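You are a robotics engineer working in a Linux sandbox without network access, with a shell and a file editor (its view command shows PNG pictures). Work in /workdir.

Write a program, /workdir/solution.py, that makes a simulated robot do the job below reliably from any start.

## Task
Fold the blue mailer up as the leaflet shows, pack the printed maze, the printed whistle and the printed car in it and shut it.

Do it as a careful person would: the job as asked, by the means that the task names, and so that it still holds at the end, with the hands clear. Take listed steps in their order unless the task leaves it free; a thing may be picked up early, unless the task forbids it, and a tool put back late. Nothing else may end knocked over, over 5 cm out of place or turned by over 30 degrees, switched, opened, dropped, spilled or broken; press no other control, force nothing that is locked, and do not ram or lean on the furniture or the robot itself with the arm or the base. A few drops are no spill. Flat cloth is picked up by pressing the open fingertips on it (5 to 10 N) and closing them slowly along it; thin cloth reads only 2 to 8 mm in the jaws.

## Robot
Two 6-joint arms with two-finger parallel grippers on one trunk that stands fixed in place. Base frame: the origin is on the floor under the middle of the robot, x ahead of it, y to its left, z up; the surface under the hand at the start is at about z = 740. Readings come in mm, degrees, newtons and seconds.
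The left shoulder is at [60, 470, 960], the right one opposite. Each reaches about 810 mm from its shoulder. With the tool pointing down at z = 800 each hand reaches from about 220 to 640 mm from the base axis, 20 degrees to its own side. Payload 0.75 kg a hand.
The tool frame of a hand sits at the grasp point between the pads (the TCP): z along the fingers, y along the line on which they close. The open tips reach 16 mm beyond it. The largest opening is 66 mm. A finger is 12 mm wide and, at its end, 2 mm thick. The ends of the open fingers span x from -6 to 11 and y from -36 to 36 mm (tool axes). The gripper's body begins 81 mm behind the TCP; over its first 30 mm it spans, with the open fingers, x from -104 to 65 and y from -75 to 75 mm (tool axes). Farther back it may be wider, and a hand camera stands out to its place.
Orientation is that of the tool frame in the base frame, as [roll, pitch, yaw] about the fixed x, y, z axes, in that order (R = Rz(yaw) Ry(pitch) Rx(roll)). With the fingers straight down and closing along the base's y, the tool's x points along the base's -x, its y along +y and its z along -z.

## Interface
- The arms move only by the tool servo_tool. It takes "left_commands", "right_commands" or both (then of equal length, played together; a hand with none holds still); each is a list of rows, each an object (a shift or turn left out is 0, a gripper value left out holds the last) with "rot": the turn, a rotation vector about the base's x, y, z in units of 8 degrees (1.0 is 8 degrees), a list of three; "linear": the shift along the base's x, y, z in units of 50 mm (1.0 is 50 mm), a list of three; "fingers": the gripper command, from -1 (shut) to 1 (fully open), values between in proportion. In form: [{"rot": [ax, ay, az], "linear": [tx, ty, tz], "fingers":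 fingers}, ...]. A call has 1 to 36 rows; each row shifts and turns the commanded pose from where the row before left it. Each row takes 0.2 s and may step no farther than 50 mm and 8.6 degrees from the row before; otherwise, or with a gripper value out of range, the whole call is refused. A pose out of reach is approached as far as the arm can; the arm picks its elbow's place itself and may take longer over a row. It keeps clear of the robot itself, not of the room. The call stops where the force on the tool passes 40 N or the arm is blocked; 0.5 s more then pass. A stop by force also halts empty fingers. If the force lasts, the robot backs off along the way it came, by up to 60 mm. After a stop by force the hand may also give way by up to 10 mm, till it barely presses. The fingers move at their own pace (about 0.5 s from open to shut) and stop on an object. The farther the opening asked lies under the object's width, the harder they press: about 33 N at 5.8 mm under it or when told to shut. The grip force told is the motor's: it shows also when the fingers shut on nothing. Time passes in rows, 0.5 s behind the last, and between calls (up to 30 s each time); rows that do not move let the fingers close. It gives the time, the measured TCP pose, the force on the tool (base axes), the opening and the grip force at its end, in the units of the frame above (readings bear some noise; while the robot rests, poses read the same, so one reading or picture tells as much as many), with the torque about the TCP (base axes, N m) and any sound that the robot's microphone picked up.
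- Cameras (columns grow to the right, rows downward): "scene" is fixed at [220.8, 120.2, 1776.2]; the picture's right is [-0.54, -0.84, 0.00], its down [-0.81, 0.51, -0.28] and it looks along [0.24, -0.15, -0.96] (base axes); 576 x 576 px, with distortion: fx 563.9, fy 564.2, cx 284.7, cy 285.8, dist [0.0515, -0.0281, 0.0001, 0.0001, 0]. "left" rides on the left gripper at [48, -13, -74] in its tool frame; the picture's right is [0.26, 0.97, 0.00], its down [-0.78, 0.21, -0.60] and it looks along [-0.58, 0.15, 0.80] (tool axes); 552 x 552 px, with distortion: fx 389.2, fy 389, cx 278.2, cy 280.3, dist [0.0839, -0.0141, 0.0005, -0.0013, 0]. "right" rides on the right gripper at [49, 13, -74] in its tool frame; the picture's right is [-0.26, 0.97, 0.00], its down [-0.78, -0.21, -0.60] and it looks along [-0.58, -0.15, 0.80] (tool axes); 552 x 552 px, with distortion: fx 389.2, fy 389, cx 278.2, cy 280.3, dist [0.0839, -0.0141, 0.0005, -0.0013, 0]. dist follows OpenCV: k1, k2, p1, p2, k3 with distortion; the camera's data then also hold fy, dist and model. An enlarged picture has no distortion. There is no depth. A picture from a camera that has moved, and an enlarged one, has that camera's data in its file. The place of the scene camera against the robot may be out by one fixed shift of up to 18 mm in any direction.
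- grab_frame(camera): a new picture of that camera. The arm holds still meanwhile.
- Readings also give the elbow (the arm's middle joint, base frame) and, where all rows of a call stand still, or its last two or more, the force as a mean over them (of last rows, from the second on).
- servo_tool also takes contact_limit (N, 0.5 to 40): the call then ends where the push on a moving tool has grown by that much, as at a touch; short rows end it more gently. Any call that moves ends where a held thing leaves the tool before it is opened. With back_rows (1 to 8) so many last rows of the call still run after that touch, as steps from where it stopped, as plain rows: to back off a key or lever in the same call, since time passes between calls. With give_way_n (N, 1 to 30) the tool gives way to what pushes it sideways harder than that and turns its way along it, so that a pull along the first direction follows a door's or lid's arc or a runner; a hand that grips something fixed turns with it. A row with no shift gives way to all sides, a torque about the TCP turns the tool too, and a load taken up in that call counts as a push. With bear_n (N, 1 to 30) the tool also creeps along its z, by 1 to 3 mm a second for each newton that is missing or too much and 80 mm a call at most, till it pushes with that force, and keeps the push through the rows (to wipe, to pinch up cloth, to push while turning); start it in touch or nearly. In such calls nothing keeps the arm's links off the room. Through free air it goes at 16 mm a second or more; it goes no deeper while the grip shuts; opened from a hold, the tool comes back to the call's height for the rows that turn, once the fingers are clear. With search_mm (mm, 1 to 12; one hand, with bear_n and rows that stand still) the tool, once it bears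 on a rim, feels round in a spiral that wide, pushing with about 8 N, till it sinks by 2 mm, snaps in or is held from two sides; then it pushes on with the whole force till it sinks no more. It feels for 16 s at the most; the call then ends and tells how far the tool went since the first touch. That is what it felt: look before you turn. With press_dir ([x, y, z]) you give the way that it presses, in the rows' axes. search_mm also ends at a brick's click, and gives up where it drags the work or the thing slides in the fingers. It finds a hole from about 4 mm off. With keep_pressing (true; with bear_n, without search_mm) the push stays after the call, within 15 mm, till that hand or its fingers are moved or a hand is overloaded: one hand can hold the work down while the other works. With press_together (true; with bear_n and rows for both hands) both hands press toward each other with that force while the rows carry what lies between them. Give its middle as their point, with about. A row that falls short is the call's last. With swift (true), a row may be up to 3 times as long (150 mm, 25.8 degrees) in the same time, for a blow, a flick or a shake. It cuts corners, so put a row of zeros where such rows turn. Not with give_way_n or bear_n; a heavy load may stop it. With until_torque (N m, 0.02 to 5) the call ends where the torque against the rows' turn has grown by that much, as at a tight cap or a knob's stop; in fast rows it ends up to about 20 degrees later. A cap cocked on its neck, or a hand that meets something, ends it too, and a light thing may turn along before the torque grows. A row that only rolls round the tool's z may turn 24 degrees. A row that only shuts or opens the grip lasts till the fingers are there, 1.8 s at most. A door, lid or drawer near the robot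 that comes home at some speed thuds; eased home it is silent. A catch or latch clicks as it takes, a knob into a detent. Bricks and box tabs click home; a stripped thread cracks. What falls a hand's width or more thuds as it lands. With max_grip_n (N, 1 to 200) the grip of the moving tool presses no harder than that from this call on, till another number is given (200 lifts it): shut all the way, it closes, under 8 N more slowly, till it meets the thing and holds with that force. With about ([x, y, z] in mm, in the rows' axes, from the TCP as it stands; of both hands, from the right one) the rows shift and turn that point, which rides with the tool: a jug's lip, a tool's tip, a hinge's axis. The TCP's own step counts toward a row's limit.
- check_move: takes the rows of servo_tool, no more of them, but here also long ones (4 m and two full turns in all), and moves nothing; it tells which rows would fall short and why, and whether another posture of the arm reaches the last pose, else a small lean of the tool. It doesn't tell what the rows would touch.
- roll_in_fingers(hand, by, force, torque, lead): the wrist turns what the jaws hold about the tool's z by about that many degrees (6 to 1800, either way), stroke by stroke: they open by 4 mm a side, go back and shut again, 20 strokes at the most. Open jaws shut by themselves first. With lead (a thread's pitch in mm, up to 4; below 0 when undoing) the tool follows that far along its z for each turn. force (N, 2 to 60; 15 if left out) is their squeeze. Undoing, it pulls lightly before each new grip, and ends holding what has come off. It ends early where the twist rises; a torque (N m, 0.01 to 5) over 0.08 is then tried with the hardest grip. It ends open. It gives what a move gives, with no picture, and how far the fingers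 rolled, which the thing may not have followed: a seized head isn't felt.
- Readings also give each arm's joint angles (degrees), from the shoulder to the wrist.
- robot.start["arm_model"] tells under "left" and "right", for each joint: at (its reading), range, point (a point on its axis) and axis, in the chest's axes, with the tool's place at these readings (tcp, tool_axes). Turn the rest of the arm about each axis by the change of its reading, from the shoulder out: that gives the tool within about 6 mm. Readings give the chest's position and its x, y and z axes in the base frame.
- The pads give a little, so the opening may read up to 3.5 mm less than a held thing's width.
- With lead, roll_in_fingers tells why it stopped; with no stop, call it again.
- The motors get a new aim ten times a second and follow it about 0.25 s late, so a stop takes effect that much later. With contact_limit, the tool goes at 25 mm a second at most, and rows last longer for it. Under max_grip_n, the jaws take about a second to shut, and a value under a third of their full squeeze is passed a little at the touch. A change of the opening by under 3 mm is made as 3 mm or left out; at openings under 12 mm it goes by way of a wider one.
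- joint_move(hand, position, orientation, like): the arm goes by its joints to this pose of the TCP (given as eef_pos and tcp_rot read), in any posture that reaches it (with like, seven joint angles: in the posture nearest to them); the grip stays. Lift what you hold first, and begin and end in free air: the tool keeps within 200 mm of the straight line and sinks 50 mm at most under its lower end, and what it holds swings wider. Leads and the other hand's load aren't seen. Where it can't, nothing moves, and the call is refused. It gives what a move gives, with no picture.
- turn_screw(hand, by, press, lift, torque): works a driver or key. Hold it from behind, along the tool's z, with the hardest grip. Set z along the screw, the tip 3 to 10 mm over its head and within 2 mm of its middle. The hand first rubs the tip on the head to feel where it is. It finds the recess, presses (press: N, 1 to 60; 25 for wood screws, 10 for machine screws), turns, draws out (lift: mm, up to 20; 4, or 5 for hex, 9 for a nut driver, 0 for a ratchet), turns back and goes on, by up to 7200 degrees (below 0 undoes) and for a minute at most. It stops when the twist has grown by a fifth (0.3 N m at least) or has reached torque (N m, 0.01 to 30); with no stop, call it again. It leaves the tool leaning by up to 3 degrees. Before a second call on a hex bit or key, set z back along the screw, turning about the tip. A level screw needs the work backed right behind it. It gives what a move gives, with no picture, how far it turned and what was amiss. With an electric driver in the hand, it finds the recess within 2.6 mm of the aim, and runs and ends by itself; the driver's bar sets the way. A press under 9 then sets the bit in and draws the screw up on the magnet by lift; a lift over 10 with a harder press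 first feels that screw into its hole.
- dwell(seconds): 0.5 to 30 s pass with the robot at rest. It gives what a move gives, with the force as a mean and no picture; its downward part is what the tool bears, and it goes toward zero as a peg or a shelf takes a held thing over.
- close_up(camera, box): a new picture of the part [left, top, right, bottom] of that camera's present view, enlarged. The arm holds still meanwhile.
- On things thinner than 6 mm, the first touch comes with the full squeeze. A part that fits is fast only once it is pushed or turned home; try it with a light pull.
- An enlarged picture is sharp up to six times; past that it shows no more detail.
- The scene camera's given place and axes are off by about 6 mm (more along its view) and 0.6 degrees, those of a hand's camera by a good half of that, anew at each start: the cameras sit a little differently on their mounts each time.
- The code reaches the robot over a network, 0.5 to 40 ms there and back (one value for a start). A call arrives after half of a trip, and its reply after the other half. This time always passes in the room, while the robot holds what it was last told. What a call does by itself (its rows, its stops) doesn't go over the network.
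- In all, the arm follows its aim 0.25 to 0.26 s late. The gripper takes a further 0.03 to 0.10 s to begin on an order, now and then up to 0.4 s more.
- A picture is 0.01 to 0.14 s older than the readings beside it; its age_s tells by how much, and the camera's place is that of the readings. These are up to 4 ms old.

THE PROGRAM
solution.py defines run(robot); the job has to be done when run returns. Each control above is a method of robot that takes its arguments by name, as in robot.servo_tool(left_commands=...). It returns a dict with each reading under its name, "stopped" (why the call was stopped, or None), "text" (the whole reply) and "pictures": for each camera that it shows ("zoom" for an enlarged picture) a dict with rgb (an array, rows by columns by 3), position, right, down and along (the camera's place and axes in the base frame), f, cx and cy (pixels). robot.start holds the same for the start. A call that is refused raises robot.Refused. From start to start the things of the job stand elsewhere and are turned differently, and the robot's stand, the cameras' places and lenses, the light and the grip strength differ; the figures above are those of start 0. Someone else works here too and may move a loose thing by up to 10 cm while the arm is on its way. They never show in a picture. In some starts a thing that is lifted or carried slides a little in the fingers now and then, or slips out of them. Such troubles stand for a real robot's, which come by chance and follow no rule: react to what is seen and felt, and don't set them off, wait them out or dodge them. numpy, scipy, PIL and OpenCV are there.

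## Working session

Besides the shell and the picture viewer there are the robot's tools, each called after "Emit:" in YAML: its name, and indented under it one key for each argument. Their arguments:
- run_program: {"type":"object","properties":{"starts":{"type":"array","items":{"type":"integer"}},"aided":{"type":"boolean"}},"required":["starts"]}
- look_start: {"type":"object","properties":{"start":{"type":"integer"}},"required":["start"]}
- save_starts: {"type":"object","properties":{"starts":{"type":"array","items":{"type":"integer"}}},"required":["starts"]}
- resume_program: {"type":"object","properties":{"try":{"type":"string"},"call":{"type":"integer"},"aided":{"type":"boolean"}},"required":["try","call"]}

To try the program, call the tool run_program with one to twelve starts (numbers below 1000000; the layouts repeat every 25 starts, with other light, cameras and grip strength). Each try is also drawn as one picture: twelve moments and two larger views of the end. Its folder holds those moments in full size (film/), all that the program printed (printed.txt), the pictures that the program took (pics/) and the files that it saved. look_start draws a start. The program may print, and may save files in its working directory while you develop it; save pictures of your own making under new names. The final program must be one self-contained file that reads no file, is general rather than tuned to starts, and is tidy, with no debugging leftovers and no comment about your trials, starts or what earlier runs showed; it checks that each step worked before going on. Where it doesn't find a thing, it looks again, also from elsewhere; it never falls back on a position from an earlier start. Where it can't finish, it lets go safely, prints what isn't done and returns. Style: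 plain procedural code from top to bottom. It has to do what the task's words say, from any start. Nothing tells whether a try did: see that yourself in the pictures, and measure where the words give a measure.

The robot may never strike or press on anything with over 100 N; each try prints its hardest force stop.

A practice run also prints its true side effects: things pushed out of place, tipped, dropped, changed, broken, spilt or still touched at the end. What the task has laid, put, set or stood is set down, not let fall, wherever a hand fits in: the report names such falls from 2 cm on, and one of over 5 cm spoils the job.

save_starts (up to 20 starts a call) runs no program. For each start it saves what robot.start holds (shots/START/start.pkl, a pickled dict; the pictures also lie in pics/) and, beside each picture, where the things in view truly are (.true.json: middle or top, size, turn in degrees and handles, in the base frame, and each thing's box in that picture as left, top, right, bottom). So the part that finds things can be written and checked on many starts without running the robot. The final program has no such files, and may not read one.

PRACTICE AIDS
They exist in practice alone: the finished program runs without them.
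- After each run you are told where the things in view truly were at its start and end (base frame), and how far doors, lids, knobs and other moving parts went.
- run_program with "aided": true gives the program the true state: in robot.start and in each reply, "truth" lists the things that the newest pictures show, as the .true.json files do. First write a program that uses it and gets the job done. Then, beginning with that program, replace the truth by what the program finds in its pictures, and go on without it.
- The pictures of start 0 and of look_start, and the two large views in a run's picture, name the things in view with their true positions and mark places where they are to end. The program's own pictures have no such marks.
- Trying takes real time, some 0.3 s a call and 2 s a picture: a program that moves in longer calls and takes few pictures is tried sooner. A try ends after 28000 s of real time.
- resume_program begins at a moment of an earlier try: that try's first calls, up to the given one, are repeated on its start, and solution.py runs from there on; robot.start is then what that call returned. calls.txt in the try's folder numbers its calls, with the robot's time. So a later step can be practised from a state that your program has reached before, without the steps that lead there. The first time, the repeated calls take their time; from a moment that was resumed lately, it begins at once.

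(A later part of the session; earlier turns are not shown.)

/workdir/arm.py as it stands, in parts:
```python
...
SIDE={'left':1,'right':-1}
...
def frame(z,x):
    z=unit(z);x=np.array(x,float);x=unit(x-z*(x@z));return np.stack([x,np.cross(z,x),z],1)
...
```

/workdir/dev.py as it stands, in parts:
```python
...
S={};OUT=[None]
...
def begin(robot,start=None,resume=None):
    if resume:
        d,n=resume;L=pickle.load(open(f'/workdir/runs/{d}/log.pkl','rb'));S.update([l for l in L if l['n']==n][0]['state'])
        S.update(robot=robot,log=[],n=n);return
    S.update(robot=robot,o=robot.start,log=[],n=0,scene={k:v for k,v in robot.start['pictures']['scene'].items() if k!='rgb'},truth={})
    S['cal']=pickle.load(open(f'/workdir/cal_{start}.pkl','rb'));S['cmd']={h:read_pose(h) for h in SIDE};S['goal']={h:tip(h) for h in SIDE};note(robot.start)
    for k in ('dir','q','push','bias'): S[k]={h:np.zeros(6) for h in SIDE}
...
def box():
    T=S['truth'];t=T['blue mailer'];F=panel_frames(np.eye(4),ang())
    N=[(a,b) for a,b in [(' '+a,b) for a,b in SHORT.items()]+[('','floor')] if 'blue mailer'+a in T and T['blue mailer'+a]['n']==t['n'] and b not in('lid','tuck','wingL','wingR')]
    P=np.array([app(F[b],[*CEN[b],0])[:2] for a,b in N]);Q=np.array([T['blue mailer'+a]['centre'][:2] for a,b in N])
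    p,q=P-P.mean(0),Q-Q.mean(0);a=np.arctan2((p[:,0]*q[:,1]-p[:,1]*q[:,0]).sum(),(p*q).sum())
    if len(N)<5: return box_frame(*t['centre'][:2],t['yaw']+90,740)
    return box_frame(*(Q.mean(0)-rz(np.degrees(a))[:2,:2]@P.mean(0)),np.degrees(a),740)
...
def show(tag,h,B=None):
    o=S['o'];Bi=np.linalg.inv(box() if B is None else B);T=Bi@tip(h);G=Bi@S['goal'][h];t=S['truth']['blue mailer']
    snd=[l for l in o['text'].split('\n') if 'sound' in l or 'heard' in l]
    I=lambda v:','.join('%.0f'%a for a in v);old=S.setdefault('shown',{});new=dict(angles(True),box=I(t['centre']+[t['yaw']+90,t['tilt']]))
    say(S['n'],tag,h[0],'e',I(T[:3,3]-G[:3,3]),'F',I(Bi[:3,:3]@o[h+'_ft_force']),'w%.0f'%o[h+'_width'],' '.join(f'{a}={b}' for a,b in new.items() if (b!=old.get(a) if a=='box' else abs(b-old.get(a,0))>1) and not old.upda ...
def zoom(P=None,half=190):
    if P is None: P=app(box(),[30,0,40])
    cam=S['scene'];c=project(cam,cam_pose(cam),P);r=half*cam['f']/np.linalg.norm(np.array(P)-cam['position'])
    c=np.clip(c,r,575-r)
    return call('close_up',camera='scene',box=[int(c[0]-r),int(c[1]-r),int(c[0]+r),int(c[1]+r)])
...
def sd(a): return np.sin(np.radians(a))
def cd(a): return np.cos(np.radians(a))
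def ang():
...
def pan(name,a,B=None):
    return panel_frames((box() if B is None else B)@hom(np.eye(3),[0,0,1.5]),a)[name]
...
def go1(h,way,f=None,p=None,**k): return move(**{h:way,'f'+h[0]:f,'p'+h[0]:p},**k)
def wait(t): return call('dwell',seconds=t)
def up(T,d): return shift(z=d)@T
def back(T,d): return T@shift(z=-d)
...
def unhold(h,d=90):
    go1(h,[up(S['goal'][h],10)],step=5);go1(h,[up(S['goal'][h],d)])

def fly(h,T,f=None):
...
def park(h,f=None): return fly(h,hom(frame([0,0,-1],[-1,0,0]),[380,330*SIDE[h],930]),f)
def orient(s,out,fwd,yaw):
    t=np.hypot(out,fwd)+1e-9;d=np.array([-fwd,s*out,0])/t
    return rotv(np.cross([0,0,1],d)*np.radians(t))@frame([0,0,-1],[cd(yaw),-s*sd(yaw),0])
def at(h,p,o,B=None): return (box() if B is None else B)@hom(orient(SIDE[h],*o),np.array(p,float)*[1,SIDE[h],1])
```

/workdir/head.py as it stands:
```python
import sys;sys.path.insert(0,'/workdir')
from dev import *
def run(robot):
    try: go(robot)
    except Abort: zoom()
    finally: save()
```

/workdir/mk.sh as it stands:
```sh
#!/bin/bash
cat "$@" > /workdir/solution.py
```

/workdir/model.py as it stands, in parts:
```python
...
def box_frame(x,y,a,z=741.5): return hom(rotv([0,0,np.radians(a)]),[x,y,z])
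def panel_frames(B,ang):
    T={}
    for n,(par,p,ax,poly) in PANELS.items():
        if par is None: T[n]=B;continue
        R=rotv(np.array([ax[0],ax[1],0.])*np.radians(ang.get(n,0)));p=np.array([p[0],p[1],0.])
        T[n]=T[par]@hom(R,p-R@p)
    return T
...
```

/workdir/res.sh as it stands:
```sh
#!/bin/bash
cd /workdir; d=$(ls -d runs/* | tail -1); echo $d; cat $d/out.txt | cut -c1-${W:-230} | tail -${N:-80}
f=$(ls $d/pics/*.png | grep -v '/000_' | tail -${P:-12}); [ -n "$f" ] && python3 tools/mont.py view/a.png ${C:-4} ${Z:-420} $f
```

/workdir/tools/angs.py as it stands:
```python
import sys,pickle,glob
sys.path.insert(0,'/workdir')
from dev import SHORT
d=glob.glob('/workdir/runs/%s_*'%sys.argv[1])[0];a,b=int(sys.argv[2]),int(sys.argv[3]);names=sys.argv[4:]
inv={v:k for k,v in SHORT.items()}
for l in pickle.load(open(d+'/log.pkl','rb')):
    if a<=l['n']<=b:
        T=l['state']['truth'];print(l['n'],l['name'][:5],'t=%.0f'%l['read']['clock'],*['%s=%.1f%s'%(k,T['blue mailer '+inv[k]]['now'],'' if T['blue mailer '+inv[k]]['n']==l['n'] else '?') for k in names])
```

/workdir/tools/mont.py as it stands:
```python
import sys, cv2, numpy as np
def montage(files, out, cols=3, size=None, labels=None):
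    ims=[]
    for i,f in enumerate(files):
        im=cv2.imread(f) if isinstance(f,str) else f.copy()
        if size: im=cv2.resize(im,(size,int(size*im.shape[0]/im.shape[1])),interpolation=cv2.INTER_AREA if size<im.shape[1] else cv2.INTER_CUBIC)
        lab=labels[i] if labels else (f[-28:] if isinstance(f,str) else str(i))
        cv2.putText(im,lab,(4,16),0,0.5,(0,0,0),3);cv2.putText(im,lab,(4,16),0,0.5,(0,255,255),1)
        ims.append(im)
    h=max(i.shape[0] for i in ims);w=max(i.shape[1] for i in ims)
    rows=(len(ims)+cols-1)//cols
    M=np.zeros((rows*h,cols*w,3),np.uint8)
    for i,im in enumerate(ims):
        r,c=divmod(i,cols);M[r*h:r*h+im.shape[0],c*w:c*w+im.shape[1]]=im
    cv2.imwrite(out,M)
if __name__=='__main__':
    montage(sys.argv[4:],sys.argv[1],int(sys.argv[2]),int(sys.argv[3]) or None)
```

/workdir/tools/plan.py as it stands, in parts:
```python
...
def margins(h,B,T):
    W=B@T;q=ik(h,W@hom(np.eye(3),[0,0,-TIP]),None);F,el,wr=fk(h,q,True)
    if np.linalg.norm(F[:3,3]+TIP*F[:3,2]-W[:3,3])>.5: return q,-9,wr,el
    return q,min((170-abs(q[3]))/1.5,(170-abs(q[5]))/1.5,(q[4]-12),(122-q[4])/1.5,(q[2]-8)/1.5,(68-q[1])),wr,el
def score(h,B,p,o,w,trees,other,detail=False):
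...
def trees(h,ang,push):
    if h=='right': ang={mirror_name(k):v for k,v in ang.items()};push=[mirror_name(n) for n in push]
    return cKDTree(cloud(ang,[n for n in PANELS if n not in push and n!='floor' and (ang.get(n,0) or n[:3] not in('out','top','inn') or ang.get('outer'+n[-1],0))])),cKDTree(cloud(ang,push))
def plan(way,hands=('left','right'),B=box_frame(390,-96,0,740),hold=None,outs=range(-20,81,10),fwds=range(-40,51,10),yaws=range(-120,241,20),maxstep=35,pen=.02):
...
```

View /workdir/view/a.png

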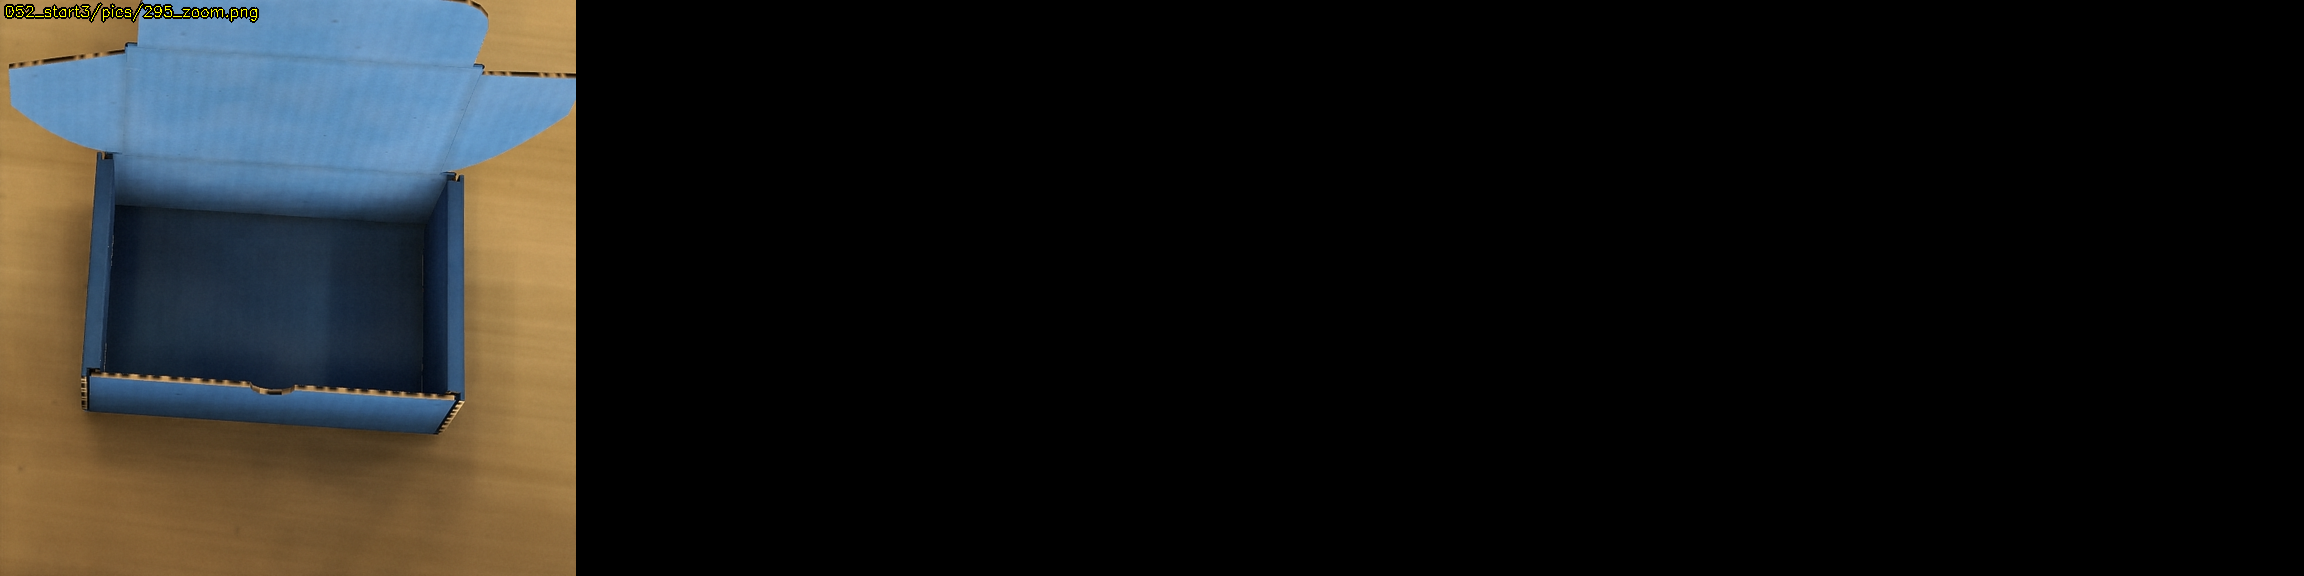

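```bash
cd /workdir
cat >> exp/s4.py <<'EOF'

def hold_top(h,force=18,u=0):
    T=at(h,[u,90,69],(40,0,0));fly(h,up(T,50),-1);go1(h,[up(T,8)],step=12);go1(h,[T],step=4);go1(h,[T]*2,p=[0,0,-force]);show('top',h)
def tuck(h,top=115,r=38):
    B=box();s=SIDE[h];A=ang()
    def P(a,v=60):
        F=pan('tuck',dict(A,tuck=a),B);return F@hom(frame([0,-s,0],[-1,0,0]),[238.6+r,s*v,0])
    fly(h,P(0,130),0);go1(h,[P(0,60)],step=10);go1(h,[P(0)]*4,f=-1);show('grip',h)
    for a,b in ((0,40),(40,80),(80,top)): go1(h,[P(c) for c in np.linspace(a,b,7)[1:]],turn=7);show('tuck',h)
    wait(3);go1(h,[P(c) for c in np.linspace(top,.55*top,7)[1:]],turn=7);go1(h,[P(.55*top)]*3,f=0);go1(h,[P(.55*top,130)],step=15);show('off',h)
def wing(h,top=160,dwell=15):
    B=box();s=SIDE[h];A=ang();name='wing'+h[0].upper()
    def P(a,out=0):
        F=pan(name,dict(A,**{name:a}),B);p=app(np.linalg.inv(B)@F,[124+50,s*(82.2+44),-5-out])
        return B@hom(orient(s,np.interp(a,[60,160],[75,60]),np.interp(a,[0,60,160],[-10,0,40]),0),p)
    a0=A[name]-15
    fly(h,back(P(a0,5),70),-1);go1(h,[P(a0,5)],step=12)
    for a,b in ((a0,45),(45,100),(100,top)): go1(h,[P(c) for c in np.linspace(a,b,7)[1:]],step=7);show('wing%d'%b,h)
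    wait(dwell);show('held',h);go1(h,[P(c) for c in np.linspace(top,85,7)[1:]],step=9);go1(h,[back(P(85),70)],step=15);show('off',h)
EOF
cat > exp/e21.py <<'EOF'
def go(robot):
    begin(robot,resume=('052_start3',242));B=box()
    hold_top('right');go1('right',[S['goal']['right']]*2,p=[0,0,-28]);show('hard','right');unhold('right',60);park('right')
    hold_top('left');h='right';tuck(h);zoom(app(B,[0,0,80]),170);wing(h);park(h);zoom(app(B,[0,0,80]),170)
EOF
./mk.sh head.py exp/s4.py exp/e21.py
```

```text
(no output)
```

Emit:
resume_program:
  try: "052_start3"
  call: 242
  aided: true

```text
start 3: the program ran to its end; ended at 693 s after 6 calls; force stops 1, the hardest at 44 N; side effects: order box right roll is still touched; picture: runs/053_start3/film.png
truly, at the start (base frame, mm): blue mailer middle [325.0, -43.0, 741.0], turned -85.0 degrees; printed maze middle [397.0, 268.0, 748.0], turned -177.0 degrees; blue mailer inside top [329.0, -43.0, 743.0], turned -85.0 degrees; printed whistle middle [603.0, 107.0, 748.0], turned -79.0 degrees; printed car middle [510.0, 215.0, 749.0], turned -163.0 degrees; blue mailer back wall middle [417.0, -36.0, 741.0], turned to -0.0 degrees (shut 90.0, open 0.0); blue mailer right outer wall middle [336.0, -169.0, 741.0], turned to -0.0 degrees (shut 90.0, open 0.0); blue mailer front wall middle [234.0, -51.0, 741.0], turned to 0.0 degrees (shut 90.0, open 0.0); blue mailer right back ear middle [425.0, -152.0, 741.0], turned to 0.0 degrees (shut 90.0, open 0.0); blue mailer left outer wall middle [315.0, 82.0, 741.0], turned to -0.0 degrees (shut 90.0, open 0.0); blue mailer right wall top middle [339.0, -205.0, 741.0], turned to 0.0 degrees (shut 90.0, open 0.0); blue mailer left back ear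 middle [406.0, 80.0, 741.0], turned to 0.0 degrees (shut 90.0, open 0.0); blue mailer right front ear middle [245.0, -167.0, 741.0], turned to -0.0 degrees (shut 90.0, open 0.0); blue mailer lid middle [506.0, -29.0, 741.0], turned to -0.0 degrees (shut 90.0, open 0.0); blue mailer left front ear middle [226.0, 65.0, 741.0], turned to -0.0 degrees (shut 90.0, open 0.0); blue mailer right lid wing middle [515.0, -134.0, 741.0], turned to 0.0 degrees (shut 90.0, open 0.0)
truly, at the end (base frame, mm): blue mailer middle [388.0, -87.0, 743.0], turned -87.0 degrees; printed maze middle [397.0, 268.0, 748.0], turned -177.0 degrees; blue mailer inside top [392.0, -87.0, 744.0], turned -87.0 degrees; printed whistle middle [603.0, 107.0, 748.0], turned -79.0 degrees; printed car middle [510.0, 215.0, 749.0], turned -163.0 degrees; blue mailer right wall top middle [393.0, -178.0, 806.0], turned to 95.1 degrees (shut 90.0, open 0.0); blue mailer right outer wall middle [393.0, -181.0, 774.0], turned to 89.6 degrees (shut 90.0, open 0.0); blue mailer right inner wall middle [393.0, -174.0, 774.0], turned to 85.3 degrees (shut 90.0, open 0.0); blue mailer right lid wing middle [461.0, -190.0, 864.0], turned to -13.3 degrees (shut 90.0, open 0.0); blue mailer front wall middle [329.0, -90.0, 775.0], turned to 89.9 degrees (shut 90.0, open 0.0); blue mailer lid middle [450.0, -85.0, 865.0], turned to -0.8 degrees (shut 90.0, open 0.0); blue mailer back wall middle [448.0, -84.0, 775.0], turned to 89.3 degrees (shut 90.0, open 0.0); blue mailer tuck flap middle [452.0, -86.0, 951.0], turned to 0.1 degrees (shut 90.0, open 0.0); blue mailer left wall top middle [384.0, 2.0, 809.0], turned to 79.2 degrees (shut 90.0, open 0.0); blue mailer left inner wall middle [384.0, -1.0, 778.0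], turned to 100.0 degrees (shut 90.0, open 0.0); blue mailer left front ear middle [351.0, 1.0, 775.0], turned to 89.5 degrees (shut 90.0, open 0.0)
truly, parts that move: blue mailer back wall turns from 90 (shut) to 0 (open) degrees: -0 at the start, -0 to 89.3 on the way, 89.3 at the end; blue mailer right outer wall turns from 90 (shut) to 0 (open) degrees: -0 at the start, -0 to 90.4 on the way, 89.6 at the end; blue mailer front wall turns from 90 (shut) to 0 (open) degrees: 0 at the start, 0 to 89.9 on the way, 89.9 at the end; blue mailer right back ear turns from 90 (shut) to 0 (open) degrees: 0 at the start, 0 to 90 on the way, 89.5 at the end; blue mailer left outer wall turns from 90 (shut) to 0 (open) degrees: -0 at the start, -0 to -0 on the way, -0 at the end; blue mailer right wall top turns from 90 (shut) to 0 (open) degrees: 0 at the start, 0 to 98.8 on the way, 95.1 at the end; blue mailer left back ear turns from 90 (shut) to 0 (open) degrees: 0 at the start, 0 to 0 on the way, 0 at the end; blue mailer right front ear turns from 90 (shut) to 0 (open) degrees: -0 at the start, -0 to 90 on the way, 89.5 at the end
```

```bash
cd /workdir && C=2 Z=576 ./res.sh
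```

```text
runs/053_start3
246 top r e -4,2,0 F -1,2,27 w0 back=89 topR=94 innerR=85 box=388,-87,743,3,1
STOP stopped in row 2 (right hand): the force on the tool passed its limit at 44 N (the readings are from after the stop); the commanded pose is now the measured one
```

```bash
cd /workdir && cat > tools/heard.py <<'EOF'
import pickle,sys,glob
for r in sys.argv[1:]:
    for l in pickle.load(open(glob.glob('/workdir/runs/%s_*'%r)[0]+'/log.pkl','rb')):
        x=[x for x in l['read']['text'].split('\n') if 'heard' in x]
        if x: print(r,l['n'],x,{k:v for k,v in l['read'].items() if 'hear' in k or 'sound' in k})
EOF
python3 tools/heard.py 049 050 051 052 053; python3 tools/angs.py 053 243 248 topR innerR
sed -i "s/hold_top('right');go1('right',\[S\['goal'\]\['right'\]\]\*2,p=\[0,0,-28\]);show('hard','right');unhold('right',60);park('right')/unhold('right',60);park('right');show('free','right')/; s/'052_start3',242/'053_start3',246/; s/hold_top('left')/hold_top('left',10)/" exp/e21.py; ./mk.sh head.py exp/s4.py exp/e21.py
```

```text
049 180 ['heard: click, click'] {'heard': 'click, click'}
053 245 ['heard: click, click'] {'heard': 'click, click'}
243 servo t=688 topR=78.0 innerR=101.2
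244 servo t=690 topR=78.0 innerR=101.2
245 servo t=691 topR=81.3 innerR=98.0
246 servo t=692 topR=94.9 innerR=85.5
247 servo t=693 topR=95.1 innerR=85.3
248 close t=693 topR=95.1 innerR=85.3
```

Emit:
resume_program:
  try: "053_start3"
  call: 246
  aided: true

```text
start 3: the program ran to its end; ended at 710 s after 6 calls; force stops 0; side effects: none; picture: runs/054_start3/film.png
truly, at the start (base frame, mm): blue mailer middle [325.0, -43.0, 741.0], turned -85.0 degrees; printed maze middle [397.0, 268.0, 748.0], turned -177.0 degrees; blue mailer inside top [329.0, -43.0, 743.0], turned -85.0 degrees; printed whistle middle [603.0, 107.0, 748.0], turned -79.0 degrees; printed car middle [510.0, 215.0, 749.0], turned -163.0 degrees; blue mailer back wall middle [417.0, -36.0, 741.0], turned to -0.0 degrees (shut 90.0, open 0.0); blue mailer right outer wall middle [336.0, -169.0, 741.0], turned to -0.0 degrees (shut 90.0, open 0.0); blue mailer front wall middle [234.0, -51.0, 741.0], turned to 0.0 degrees (shut 90.0, open 0.0); blue mailer right back ear middle [425.0, -152.0, 741.0], turned to 0.0 degrees (shut 90.0, open 0.0); blue mailer left outer wall middle [315.0, 82.0, 741.0], turned to -0.0 degrees (shut 90.0, open 0.0); blue mailer right wall top middle [339.0, -205.0, 741.0], turned to 0.0 degrees (shut 90.0, open 0.0); blue mailer left back ear middle [406.0, 80.0, 741.0], turned to 0.0 degrees (shut 90.0, open 0.0); blue mailer right front ear middle [245.0, -167.0, 741.0], turned to -0.0 degrees (shut 90.0, open 0.0); blue mailer lid middle [506.0, -29.0, 741.0], turned to -0.0 degrees (shut 90.0, open 0.0); blue mailer left front ear middle [226.0, 65.0, 741.0], turned to -0.0 degrees (shut 90.0, open 0.0); blue mailer right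 lid wing middle [515.0, -134.0, 741.0], turned to 0.0 degrees (shut 90.0, open 0.0)
truly, at the end (base frame, mm): blue mailer middle [388.0, -89.0, 742.0], turned -87.0 degrees; printed maze middle [397.0, 268.0, 748.0], turned -177.0 degrees; blue mailer inside top [391.0, -89.0, 743.0], turned -87.0 degrees; printed whistle middle [603.0, 107.0, 748.0], turned -79.0 degrees; printed car middle [510.0, 215.0, 749.0], turned -163.0 degrees; blue mailer left wall top middle [383.0, 1.0, 807.0], turned to 79.2 degrees (shut 90.0, open 0.0); blue mailer left inner wall middle [383.0, -3.0, 776.0], turned to 100.0 degrees (shut 90.0, open 0.0); blue mailer left outer wall middle [383.0, 4.0, 774.0], turned to 89.7 degrees (shut 90.0, open 0.0); blue mailer left front ear middle [351.0, 0.0, 773.0], turned to 89.5 degrees (shut 90.0, open 0.0); blue mailer left lid wing middle [443.0, 20.0, 865.0], turned to 1.1 degrees (shut 90.0, open 0.0); blue mailer lid middle [449.0, -86.0, 864.0], turned to -0.8 degrees (shut 90.0, open 0.0); blue mailer front wall middle [328.0, -92.0, 774.0], turned to 89.9 degrees (shut 90.0, open 0.0); blue mailer back wall middle [447.0, -86.0, 774.0], turned to 89.3 degrees (shut 90.0, open 0.0); blue mailer tuck flap middle [451.0, -86.0, 950.0], turned to 0.1 degrees (shut 90.0, open 0.0); blue mailer right lid wing middle [459.0, -191.0, 864.0], turned to -13.3 degrees (shut 90.0, open 0.0); blue mailer right wall top middle [392.0, -179.0, 806.0], turned to 94.9 degrees (shut 90.0, open 0.0)
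truly, parts that move: blue mailer back wall turns from 90 (shut) to 0 (open) degrees: -0 at the start, -0 to 89.3 on the way, 89.3 at the end; blue mailer right outer wall turns from 90 (shut) to 0 (open) degrees: -0 at the start, -0 to 90.4 on the way, 89.6 at the end; blue mailer front wall turns from 90 (shut) to 0 (open) degrees: 0 at the start, 0 to 89.9 on the way, 89.9 at the end; blue mailer right back ear turns from 90 (shut) to 0 (open) degrees: 0 at the start, 0 to 0 on the way, 0 at the end; blue mailer left outer wall turns from 90 (shut) to 0 (open) degrees: -0 at the start, -0 to 89.7 on the way, 89.7 at the end; blue mailer right wall top turns from 90 (shut) to 0 (open) degrees: 0 at the start, 0 to 94.9 on the way, 94.9 at the end; blue mailer left back ear turns from 90 (shut) to 0 (open) degrees: 0 at the start, 0 to 0 on the way, 0 at the end; blue mailer right front ear turns from 90 (shut) to 0 (open) degrees: -0 at the start, -0 to -0 on the way, -0 at the end
```

```bash
cd /workdir && C=2 Z=576 ./res.sh; python3 tools/heard.py 054
```

```text
runs/054_start3
249 free r e -0,1,-1 F -0,1,-5 w0 back=89 topR=94 innerR=85 box=388,-89,742,3,0
  close 251 l.cube/wingL=5
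  close 252 l.cube/wingL=5
UNREACHABLE left [383.    0.9 813. ] [  46.3   35.9   93.2   55.7   30.6 -175.1]
```

```bash
cd /workdir && cat > /tmp/p1.py <<'EOF'
import sys;sys.path.insert(0,'/workdir/tools')
from plan import *
A0=dict(front=90,back=89,earFL=90,earFR=90,earBL=90,earBR=90,outerL=90,outerR=90,topL=88,topR=88,innerL=92,innerR=92)
sts=[dict(A0),dict(A0,wingL=92,wingR=92,tuck=60)]+[dict(A0,wingL=92,wingR=92,tuck=t,lid=l) for l,t in ((30,100),(60,110),(80,95))]
B=box_frame(390,-96,0,740)
TR={h:[trees(h,a,['topL','innerL','outerL','earFL','earBL']) for a in sts] for h in SIDE}
res=[]
for o in [(a,b,c) for a in range(20,71,10) for b in range(-20,41,10) for c in range(-120,241,20)]:
    v=min(score(h,B,[-10,90,69],o,0,t,None)[0] for h in SIDE for t in TR[h])
    res.append((v,o))
res.sort(reverse=True)
for v,o in res[:25]: print(round(v,1),o,[round(margins(h,B,hom(orient(SIDE[h],*o),[-10,90*SIDE[h],69]))[1]) for h in SIDE])
EOF
python3 /tmp/p1.py
```

```text
12.2 (70, 0, 180) [23, 31]
12.2 (60, 0, 180) [27, 37]
12.2 (50, 0, 180) [22, 35]
12.2 (70, 0, 0) [23, 31]
12.2 (60, 0, 0) [23, 33]
12.1 (70, 20, 20) [17, 32]
12.1 (70, 20, 200) [17, 32]
12.0 (60, 20, 200) [18, 32]
12.0 (70, 10, 20) [25, 33]
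12.0 (50, -10, 180) [26, 38]
12.0 (70, 10, 200) [25, 33]
12.0 (60, 20, 20) [18, 32]
11.9 (60, -10, 180) [24, 34]
11.9 (50, 10, 0) [12, 29]
11.9 (70, -10, 180) [21, 29]
11.9 (50, 10, 180) [12, 29]
11.9 (60, 10, 0) [24, 39]
11.8 (70, 10, 0) [25, 33]
11.8 (60, -10, 0) [13, 25]
11.8 (60, 10, 180) [24, 39]
11.7 (70, 20, 220) [17, 22]
11.7 (70, -10, 0) [21, 29]
11.7 (70, 10, 180) [25, 33]
11.7 (60, 10, 20) [24, 39]
11.7 (60, 10, 200) [24, 39]
```

```bash
cd /workdir && sed -i "s/T=at(h,\[u,90,69\],(40,0,0))/T=at(h,[u,90,69],(55,0,180))/; s/def hold_top(h,force=18,u=0)/def hold_top(h,force=10,u=-10)/" exp/s4.py && cat > exp/e21.py <<'EOF'
def go(robot):
    begin(robot,resume=('054_start3',249));B=box()
    hold_top('left');h='right';tuck(h);zoom(app(B,[0,0,80]),170);wing(h);park(h);zoom(app(B,[0,0,80]),170)
EOF
./mk.sh head.py exp/s4.py exp/e21.py
```

```text
(no output)
```

Emit:
resume_program:
  try: "054_start3"
  call: 249
  aided: true

```text
start 3: the program ran to its end; ended at 718 s after 8 calls; force stops 0; side effects: order box flap is still touched; order box left roll is still touched; picture: runs/055_start3/film.png
truly, at the start (base frame, mm): blue mailer middle [325.0, -43.0, 741.0], turned -85.0 degrees; printed maze middle [397.0, 268.0, 748.0], turned -177.0 degrees; blue mailer inside top [329.0, -43.0, 743.0], turned -85.0 degrees; printed whistle middle [603.0, 107.0, 748.0], turned -79.0 degrees; printed car middle [510.0, 215.0, 749.0], turned -163.0 degrees; blue mailer back wall middle [417.0, -36.0, 741.0], turned to -0.0 degrees (shut 90.0, open 0.0); blue mailer right outer wall middle [336.0, -169.0, 741.0], turned to -0.0 degrees (shut 90.0, open 0.0); blue mailer front wall middle [234.0, -51.0, 741.0], turned to 0.0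 degrees (shut 90.0, open 0.0); blue mailer right back ear middle [425.0, -152.0, 741.0], turned to 0.0 degrees (shut 90.0, open 0.0); blue mailer left outer wall middle [315.0, 82.0, 741.0], turned to -0.0 degrees (shut 90.0, open 0.0); blue mailer right wall top middle [339.0, -205.0, 741.0], turned to 0.0 degrees (shut 90.0, open 0.0); blue mailer left back ear middle [406.0, 80.0, 741.0], turned to 0.0 degrees (shut 90.0, open 0.0); blue mailer right front ear middle [245.0, -167.0, 741.0], turned to -0.0 degrees (shut 90.0, open 0.0); blue mailer lid middle [506.0, -29.0, 741.0], turned to -0.0 degrees (shut 90.0, open 0.0); blue mailer left front ear middle [226.0, 65.0, 741.0], turned to -0.0 degrees (shut 90.0, open 0.0); blue mailer right lid wing middle [515.0, -134.0, 741.0], turned to 0.0 degrees (shut 90.0, open 0.0)
truly, at the end (base frame, mm): blue mailer middle [388.0, -89.0, 742.0], turned -87.0 degrees; printed maze middle [397.0, 268.0, 748.0], turned -177.0 degrees; blue mailer inside top [392.0, -89.0, 743.0], turned -87.0 degrees; printed whistle middle [603.0, 107.0, 748.0], turned -79.0 degrees; printed car middle [510.0, 215.0, 749.0], turned -163.0 degrees; blue mailer left wall top middle [383.0, 1.0, 807.0], turned to 79.2 degrees (shut 90.0, open 0.0); blue mailer left outer wall middle [383.0, 4.0, 774.0], turned to 89.7 degrees (shut 90.0, open 0.0); blue mailer left inner wall middle [383.0, -3.0, 776.0], turned to 100.0 degrees (shut 90.0, open 0.0); blue mailer tuck flap middle [452.0, -86.0, 950.0], turned to -0.1 degrees (shut 90.0, open 0.0); blue mailer left lid wing middle [443.0, 20.0, 865.0], turned to 1.1 degrees (shut 90.0, open 0.0); blue mailer right lid wing middle [460.0, -191.0, 864.0], turned to -13.3 degrees (shut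 90.0, open 0.0); blue mailer lid middle [449.0, -86.0, 864.0], turned to -1.2 degrees (shut 90.0, open 0.0); blue mailer front wall middle [329.0, -92.0, 774.0], turned to 89.9 degrees (shut 90.0, open 0.0); blue mailer back wall middle [447.0, -86.0, 774.0], turned to 89.4 degrees (shut 90.0, open 0.0); blue mailer right wall top middle [392.0, -179.0, 806.0], turned to 93.7 degrees (shut 90.0, open 0.0); blue mailer right inner wall middle [392.0, -175.0, 774.0], turned to 85.6 degrees (shut 90.0, open 0.0)
truly, parts that move: blue mailer back wall turns from 90 (shut) to 0 (open) degrees: -0 at the start, -0 to 89.4 on the way, 89.4 at the end; blue mailer right outer wall turns from 90 (shut) to 0 (open) degrees: -0 at the start, -0 to 90.4 on the way, 89.6 at the end; blue mailer front wall turns from 90 (shut) to 0 (open) degrees: 0 at the start, 0 to 89.9 on the way, 89.9 at the end; blue mailer right back ear turns from 90 (shut) to 0 (open) degrees: 0 at the start, 0 to 0 on the way, 0 at the end; blue mailer left outer wall turns from 90 (shut) to 0 (open) degrees: -0 at the start, -0 to 89.7 on the way, 89.7 at the end; blue mailer right wall top turns from 90 (shut) to 0 (open) degrees: 0 at the start, 0 to 94.9 on the way, 93.7 at the end; blue mailer left back ear turns from 90 (shut) to 0 (open) degrees: 0 at the start, 0 to 0 on the way, 0 at the end; blue mailer right front ear turns from 90 (shut) to 0 (open) degrees: -0 at the start, -0 to -0 on the way, -0 at the end
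```

```bash
cd /workdir && C=2 Z=576 ./res.sh
```

```text
runs/055_start3
253 top l e 1,-0,1 F 1,-1,12 w0 back=89 topR=94 innerR=85 box=388,-89,741,3,0
256 grip r e 0,2,-0 F -8,-3,3 w2 box=388,-89,742,3,0
UNREACHABLE right [ 429.8 -147.   950.8] [ 15.7  31.4 109.8 100.1  82.  179.6]
```

```bash
cd /workdir && sed -i "s/frame(\[0,-s,0\],\[-1,0,0\]),\[238.6/frame([0,-s,0],[1,0,0]),[238.6/" exp/s4.py && sed -i "s/'054_start3',249/'055_start3',253/; s/hold_top('left');//" exp/e21.py && ./mk.sh head.py exp/s4.py exp/e21.py
```

```text
(no output)
```

Emit:
resume_program:
  try: "055_start3"
  call: 253
  aided: true

```text
start 3: the program ran to its end; ended at 776 s after 21 calls; force stops 0; side effects: order box left roll is still touched; picture: runs/056_start3/film.png
truly, at the start (base frame, mm): blue mailer middle [325.0, -43.0, 741.0], turned -85.0 degrees; printed maze middle [397.0, 268.0, 748.0], turned -177.0 degrees; blue mailer inside top [329.0, -43.0, 743.0], turned -85.0 degrees; printed whistle middle [603.0, 107.0, 748.0], turned -79.0 degrees; printed car middle [510.0, 215.0, 749.0], turned -163.0 degrees; blue mailer back wall middle [417.0, -36.0, 741.0], turned to -0.0 degrees (shut 90.0, open 0.0); blue mailer right outer wall middle [336.0, -169.0, 741.0], turned to -0.0 degrees (shut 90.0, open 0.0); blue mailer front wall middle [234.0, -51.0, 741.0], turned to 0.0 degrees (shut 90.0, open 0.0); blue mailer right back ear middle [425.0, -152.0, 741.0], turned to 0.0 degrees (shut 90.0, open 0.0); blue mailer left outer wall middle [315.0, 82.0, 741.0], turned to -0.0 degrees (shut 90.0, open 0.0); blue mailer right wall top middle [339.0, -205.0, 741.0], turned to 0.0 degrees (shut 90.0, open 0.0); blue mailer left back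 ear middle [406.0, 80.0, 741.0], turned to 0.0 degrees (shut 90.0, open 0.0); blue mailer right front ear middle [245.0, -167.0, 741.0], turned to -0.0 degrees (shut 90.0, open 0.0); blue mailer lid middle [506.0, -29.0, 741.0], turned to -0.0 degrees (shut 90.0, open 0.0); blue mailer left front ear middle [226.0, 65.0, 741.0], turned to -0.0 degrees (shut 90.0, open 0.0); blue mailer right lid wing middle [515.0, -134.0, 741.0], turned to 0.0 degrees (shut 90.0, open 0.0)
truly, at the end (base frame, mm): blue mailer middle [323.0, -99.0, 775.0], turned -123.0 degrees; printed maze middle [397.0, 268.0, 748.0], turned -177.0 degrees; blue mailer inside top [327.0, -101.0, 776.0], turned -123.0 degrees; printed whistle middle [603.0, 107.0, 748.0], turned -79.0 degrees; printed car middle [510.0, 215.0, 749.0], turned -163.0 degrees; blue mailer left wall top middle [381.0, -8.0, 804.0], turned to 79.6 degrees (shut 90.0, open 0.0); blue mailer left outer wall middle [377.0, -15.0, 772.0], turned to 89.7 degrees (shut 90.0, open 0.0); blue mailer left inner wall middle [373.0, -21.0, 776.0], turned to 99.6 degrees (shut 90.0, open 0.0); blue mailer left back ear middle [402.0, -36.0, 771.0], turned to 89.5 degrees (shut 90.0, open 0.0); blue mailer left lid wing middle [447.0, -8.0, 851.0], turned to 1.0 degrees (shut 90.0, open 0.0); blue mailer front wall middle [280.0, -57.0, 805.0], turned to 89.9 degrees (shut 90.0, open 0.0); blue mailer lid middle [394.0, -92.0, 889.0], turned to 1.8 degrees (shut 90.0, open 0.0); blue mailer back wall middle [379.0, -121.0, 805.0], turned to 90.8 degrees (shut 90.0, open 0.0); blue mailer tuck flap middle [383.0, -55.0, 954.0], turned to 61.9 degrees (shut 90.0, open 0.0); blue mailer right lid wing middle [339.0, -174.0, 928.0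], turned to 3.7 degrees (shut 90.0, open 0.0); blue mailer right wall top middle [290.0, -150.0, 868.0], turned to 93.6 degrees (shut 90.0, open 0.0)
truly, parts that move: blue mailer back wall turns from 90 (shut) to 0 (open) degrees: -0 at the start, -0 to 91.2 on the way, 90.8 at the end; blue mailer right outer wall turns from 90 (shut) to 0 (open) degrees: -0 at the start, -0 to 89.6 on the way, 89.6 at the end; blue mailer front wall turns from 90 (shut) to 0 (open) degrees: 0 at the start, 0 to 89.9 on the way, 89.9 at the end; blue mailer right back ear turns from 90 (shut) to 0 (open) degrees: 0 at the start, 0 to 0 on the way, 0 at the end; blue mailer left outer wall turns from 90 (shut) to 0 (open) degrees: -0 at the start, -0 to 90.3 on the way, 89.7 at the end; blue mailer right wall top turns from 90 (shut) to 0 (open) degrees: 0 at the start, 0 to 94.9 on the way, 93.6 at the end; blue mailer left back ear turns from 90 (shut) to 0 (open) degrees: 0 at the start, 0 to 89.9 on the way, 89.5 at the end; blue mailer right front ear turns from 90 (shut) to 0 (open) degrees: -0 at the start, -0 to -0 on the way, -0 at the end
```

```bash
cd /workdir && C=2 Z=576 ./res.sh
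```

```text
runs/056_start3
256 grip r e 0,2,0 F -6,-3,2 w2 back=89 box=388,-89,742,3,0
257 tuck r e -2,2,2 F 7,3,-4 w2 lid=1 tuck=35 box=388,-89,741,3,0
258 tuck r e -2,2,3 F 2,1,4 w2 tuck=76 topR=93
259 tuck r e -1,2,3 F -7,-2,6 w2 tuck=113
263 off r e -2,2,-1 F 8,1,-6 w33 tuck=62
267 wing45 r e 1,1,-0 F 10,0,-6 w0 innerR=85 wingR=15 box=380,-93,744,-2,1
268 wing100 r e 5,-2,1 F 10,-1,-6 w0 lid=10 wingR=21 box=366,-97,750,-10,5
  close 269 r.rail/wingR=-1 r.body/wingR=-1 r.rail/tuck=-1
269 wing160 r e -1,0,-2 F -2,-8,4 w0 back=91 lid=5 wingR=8 box=325,-98,766,-32,15
270 held r e -2,3,-2 F -0,-3,3 w0 box=323,-98,769,-33,17
  close 271 r.housing/wingR=-1
272 off r e -3,1,-1 F 6,6,-7 w0 lid=1 wingR=3 box=323,-98,772,-33,19
```

```bash
cd /workdir
cat > /tmp/p1.py <<'EOF'
import sys;sys.path.insert(0,'/workdir/tools')
from plan import *
A0=dict(front=90,back=89,earFL=90,earFR=90,earBL=90,earBR=90,outerL=90,outerR=90,topL=88,topR=88,innerL=92,innerR=92)
way=[]
for a in (-20,10,45,80,110,135,160):
    A=dict(A0,wingL=a,wingR=92);F=panel_frames(hom(np.eye(3),[0,0,1.5]),A)['wingL']
    way.append((app(F,[176,126,-5]),0,A,['wingL']))
plan(way,hold=([-66,20,2],(8,0,90)),outs=range(20,81,10),fwds=range(-20,61,10),yaws=range(-120,241,30))
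EOF
time python3 /tmp/p1.py
```

```text
  feasible 568 best 15
  feasible 590 best 15
  feasible 565 best 15
  feasible 569 best 15
  feasible 529 best 15
  feasible 444 best 15
  feasible 225 best 15
cost 1.9
[ 81 122 118] [70 20  0]  | 
[ 58 126 119] [70 20  0]  | 
[ 34 117 119] [70 20  0]  | 
[ 19  95 119] [70 20  0]  | 
[ 18  72 119] [70 20  0]  | 
[ 27  55 119] [70 20  0]  | 
[ 41  43 119] [70 20  0] finger=12 | finger=12
real	0m9.047s
user	0m9.140s
sys	0m0.076s
```

```bash
cd /workdir && cat >> exp/s4.py <<'EOF'

def hold4(h,force=20):
    T=at(h,[-66,20,2],(8,0,90));fly(h,up(T,95),1);go1(h,[up(T,12)],step=15);go1(h,[up(T,2)],step=4);go1(h,[up(T,2)],p=[0,0,-force]);show('hold',h)
def wing(h,top=160,dwell=15):
    B=box();s=SIDE[h];A=ang();name='wing'+h[0].upper()
    def P(a,out=0):
        F=pan(name,dict(A,**{name:a}),B);p=app(np.linalg.inv(B)@F,[124+50,s*(82.2+44),-5-out])
        return B@hom(orient(s,70,np.interp(a,[0,160],[10,25]),0),p)
    a0=A[name]-15
    fly(h,back(P(a0,5),70),-1);go1(h,[P(a0,5)],step=12)
    for a,b in ((a0,30),(30,60),(60,100),(100,top)): go1(h,[P(c) for c in np.linspace(a,b,7)[1:]],step=7);show('wing%d'%b,h)
    wait(dwell);show('held',h);go1(h,[P(c) for c in np.linspace(top,85,7)[1:]],step=9);go1(h,[back(P(85),70)],step=15);show('off',h)
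def tuck(h,top=115,r=42,t=40):
    B=box();s=SIDE[h];A=ang()
    def P(a,out=0):
        F=pan('tuck',dict(A,tuck=a),B);return back(F@hom(frame([-sd(t),-s*cd(t),0],[1,0,0]),[238.6+r,s*57,0]),out)
    fly(h,P(0,60),0);go1(h,[P(0)],step=10);go1(h,[P(0)]*4,f=-1);show('grip',h)
    for a,b in ((0,40),(40,80),(80,top)): go1(h,[P(c) for c in np.linspace(a,b,7)[1:]],turn=7);show('tuck',h)
    wait(3);go1(h,[P(c) for c in np.linspace(top,.55*top,7)[1:]],turn=7);go1(h,[P(.55*top)]*3,f=0);go1(h,[P(.55*top,60)],step=15);show('off',h)
EOF
cat > exp/e21.py <<'EOF'
def go(robot):
    begin(robot,resume=('054_start3',249));B=box()
    hold4('left');wing('right');park('right');unhold('left');park('left')
    hold4('right');wing('left');tuck('left');park('left');unhold('right');park('right');zoom(app(B,[0,0,80]),170)
EOF
./mk.sh head.py exp/s4.py exp/e21.py
```

```text
(no output)
```

Emit:
resume_program:
  try: "054_start3"
  call: 249
  aided: true

```text
start 3: the program ran to its end; ended at 813 s after 34 calls; force stops 0; side effects: order box is still touched; order box flap is still touched; picture: runs/057_start3/film.png
truly, at the start (base frame, mm): blue mailer middle [325.0, -43.0, 741.0], turned -85.0 degrees; printed maze middle [397.0, 268.0, 748.0], turned -177.0 degrees; blue mailer inside top [329.0, -43.0, 743.0], turned -85.0 degrees; printed whistle middle [603.0, 107.0, 748.0], turned -79.0 degrees; printed car middle [510.0, 215.0, 749.0], turned -163.0 degrees; blue mailer back wall middle [417.0, -36.0, 741.0], turned to -0.0 degrees (shut 90.0, open 0.0); blue mailer right outer wall middle [336.0, -169.0, 741.0], turned to -0.0 degrees (shut 90.0, open 0.0); blue mailer front wall middle [234.0, -51.0, 741.0], turned to 0.0 degrees (shut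 90.0, open 0.0); blue mailer right back ear middle [425.0, -152.0, 741.0], turned to 0.0 degrees (shut 90.0, open 0.0); blue mailer left outer wall middle [315.0, 82.0, 741.0], turned to -0.0 degrees (shut 90.0, open 0.0); blue mailer right wall top middle [339.0, -205.0, 741.0], turned to 0.0 degrees (shut 90.0, open 0.0); blue mailer left back ear middle [406.0, 80.0, 741.0], turned to 0.0 degrees (shut 90.0, open 0.0); blue mailer right front ear middle [245.0, -167.0, 741.0], turned to -0.0 degrees (shut 90.0, open 0.0); blue mailer lid middle [506.0, -29.0, 741.0], turned to -0.0 degrees (shut 90.0, open 0.0); blue mailer left front ear middle [226.0, 65.0, 741.0], turned to -0.0 degrees (shut 90.0, open 0.0); blue mailer right lid wing middle [515.0, -134.0, 741.0], turned to 0.0 degrees (shut 90.0, open 0.0)
truly, at the end (base frame, mm): blue mailer middle [387.0, -88.0, 741.0], turned -87.0 degrees; printed maze middle [397.0, 268.0, 748.0], turned -177.0 degrees; blue mailer inside top [391.0, -88.0, 743.0], turned -87.0 degrees; printed car middle [510.0, 215.0, 749.0], turned -163.0 degrees; blue mailer front wall middle [328.0, -91.0, 774.0], turned to 89.9 degrees (shut 90.0, open 0.0); blue mailer tuck flap middle [454.0, -85.0, 950.0], turned to 0.0 degrees (shut 90.0, open 0.0); blue mailer right front ear middle [358.0, -180.0, 773.0], turned to 89.5 degrees (shut 90.0, open 0.0); blue mailer right inner wall middle [391.0, -175.0, 774.0], turned to 85.7 degrees (shut 90.0, open 0.0); blue mailer right outer wall middle [391.0, -182.0, 774.0], turned to 89.6 degrees (shut 90.0, open 0.0); blue mailer right wall top middle [391.0, -178.0, 806.0], turned to 93.6 degrees (shut 90.0, open 0.0); blue mailer left lid wing middle [422.0, -7.0, 866.0], turned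 to 95.9 degrees (shut 90.0, open 0.0); blue mailer left inner wall middle [383.0, -2.0, 776.0], turned to 100.1 degrees (shut 90.0, open 0.0); blue mailer back wall middle [446.0, -85.0, 774.0], turned to 89.2 degrees (shut 90.0, open 0.0); blue mailer lid middle [449.0, -85.0, 864.0], turned to -2.1 degrees (shut 90.0, open 0.0); blue mailer left outer wall middle [382.0, 5.0, 774.0], turned to 89.7 degrees (shut 90.0, open 0.0); blue mailer left wall top middle [382.0, 2.0, 807.0], turned to 79.2 degrees (shut 90.0, open 0.0)
truly, parts that move: blue mailer back wall turns from 90 (shut) to 0 (open) degrees: -0 at the start, -0 to 91.2 on the way, 89.2 at the end; blue mailer right outer wall turns from 90 (shut) to 0 (open) degrees: -0 at the start, -0 to 89.6 on the way, 89.6 at the end; blue mailer front wall turns from 90 (shut) to 0 (open) degrees: 0 at the start, 0 to 89.9 on the way, 89.9 at the end; blue mailer right back ear turns from 90 (shut) to 0 (open) degrees: 0 at the start, 0 to 0 on the way, 0 at the end; blue mailer left outer wall turns from 90 (shut) to 0 (open) degrees: -0 at the start, -0 to 89.7 on the way, 89.7 at the end; blue mailer right wall top turns from 90 (shut) to 0 (open) degrees: 0 at the start, 0 to 94.9 on the way, 93.6 at the end; blue mailer left back ear turns from 90 (shut) to 0 (open) degrees: 0 at the start, 0 to 89.5 on the way, 89.5 at the end; blue mailer right front ear turns from 90 (shut) to 0 (open) degrees: -0 at the start, -0 to 89.5 on the way, 89.5 at the end
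```

```bash
cd /workdir && C=2 Z=576 ./res.sh
```

```text
runs/057_start3
253 hold l e -2,4,-3 F 3,-6,21 w66 back=89 topR=94 innerR=85 box=388,-89,741,3,0
256 wing30 r e 1,-1,-2 F 10,-1,-8 w0 back=91 wingR=22 box=387,-89,741,3,0
257 wing60 r e 3,-2,-1 F 9,-2,-7 w0 lid=6 wingR=46
258 wing100 r e -0,-2,-2 F 4,-3,-1 w0 lid=1 wingR=93
259 wing160 r e -1,1,-2 F -8,-4,4 w0 back=88 lid=-3 wingR=159
260 held r e 1,3,-2 F -3,-2,2 w0 wingR=161
262 off r e -2,2,-1 F 7,1,-7 w0 wingR=96 box=387,-88,741,3,0
270 hold r e -1,1,-1 F 4,7,29 w65 box=387,-87,741,3,0
273 wing30 l e 4,6,-4 F 9,-3,-8 w0 back=91 wingL=15
274 wing60 l e 7,7,-1 F 8,-2,-6 w0 wingL=36 box=387,-88,741,3,0
275 wing100 l e 3,4,-2 F -4,7,3 w0 lid=1 wingL=91
276 wing160 l e 0,2,-1 F -6,9,3 w0 back=88 lid=-3 wingL=158
277 held l e 1,0,-2 F -3,3,2 w0 wingL=160
279 off l e 2,2,-2 F 5,-5,-6 w0 wingL=95
282 grip l e 1,2,0 F -5,7,1 w2 
near singular left [51.3 23.  96.7 80.6  7.7 49.8]
```

```bash
cd /workdir
cat > /tmp/p1.py <<'EOF'
import sys;sys.path.insert(0,'/workdir/tools')
from plan import *
A0=dict(front=90,back=89,earFL=90,earFR=90,earBL=90,earBR=90,outerL=90,outerR=90,topL=88,topR=88,innerL=92,innerR=92,wingL=95,wingR=95)
way=[]
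for l,t in ((0,60),(0,95),(15,105),(35,112),(59,112),(70,110)):
    A=dict(A0,lid=l,tuck=t);F=panel_frames(hom(np.eye(3),[0,0,1.5]),A)['tuck']
    way.append((app(F,[238.6+25,0,-4]),0,A,['tuck']))
for hs in (('left',),('right',)): plan(way,hs,hold=([-10,90,69],(55,0,180)),outs=range(0,81,10),fwds=range(-20,71,10),yaws=range(-120,241,30))
EOF
time python3 /tmp/p1.py | grep -v feasible
```

```text
cost 2.1
[ 43   0 197] [ 30  10 -90] 
[ 37   0 183] [ 20  20 -90] 
[  9   0 169] [ 20  30 -90] 
[-21   0 143] [ 10  40 -90] 
[-45   0 103] [ 10  50 -90] 
[-51   0  83] [ 10  50 -90] finger=13
cost 1.8
[ 43   0 197] [  0  30 -90] push=14
[ 37   0 183] [  0  30 -90] 
[  9   0 169] [  0  40 -90] 
[-21   0 143] [  0  50 -90] 
[-45   0 103] [  0  50 -90] 
[-51   0  83] [  0  50 -90] finger=13
real	0m12.730s
user	0m12.843s
sys	0m0.092s
```

```bash
cd /workdir && cat >> exp/s4.py <<'EOF'

def close(h,s0=25,v=0):
    B=box();s=SIDE[h];A=ang();Bi=np.linalg.inv(B)
    def P(l,t,out=0):
        p=app(Bi@pan('tuck',dict(A,lid=l,tuck=t),B),[238.6+s0,s*v,-2-out])
        return B@hom(orient(s,20,np.interp(l+t,[60,170],[10,50]),-90),p)
    t0=A['tuck'];fly(h,up(P(0,t0),40),-1);go1(h,[P(0,t0,3)],step=10)
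    W=[(0,t0),(0,95),(15,105),(35,112),(52,113),(70,111)]
    for a,b in zip(W,W[1:]): go1(h,[P(*c) for c in np.linspace(a,b,5)[1:]],step=5);show('close%d,%d'%b,h)
    go1(h,[P(70,111,25)],step=5);show('off',h);zoom(app(B,[0,0,60]),150)
def shut(h):
    B=box();s=SIDE[h];A=ang();Bi=np.linalg.inv(B)
    P=lambda l,out=0:B@hom(orient(s,20,20,-90),app(Bi@pan('lid',dict(A,lid=l),B),[124+90,s*10,-2-out]))
    go1(h,[up(S['goal'][h],60),P(A['lid'],25)],step=12)
    for l in (80,88): go1(h,[P(c) for c in np.linspace(l-10,l,4)],step=4);show('shut%d'%l,h)
    go1(h,[P(90)]*2,p=[0,0,-6]);show('press',h);wait(20);go1(h,[P(90,60)],step=8);show('off',h)
EOF
cat > exp/e21.py <<'EOF'
def go(robot):
    begin(robot,resume=('057_start3',253));B=box()
    tuck('right',115,38,0);wing('right');park('right');unhold('left');park('left')
    hold4('right');wing('left');park('left');unhold('right');park('right');zoom(app(B,[0,0,80]),170)
    hold_top('right');close('left');shut('left');park('left');unhold('right');park('right');wait(10);show('end','left');zoom(app(B,[0,0,60]),150)
EOF
./mk.sh head.py exp/s4.py exp/e21.py
```

```text
(no output)
```

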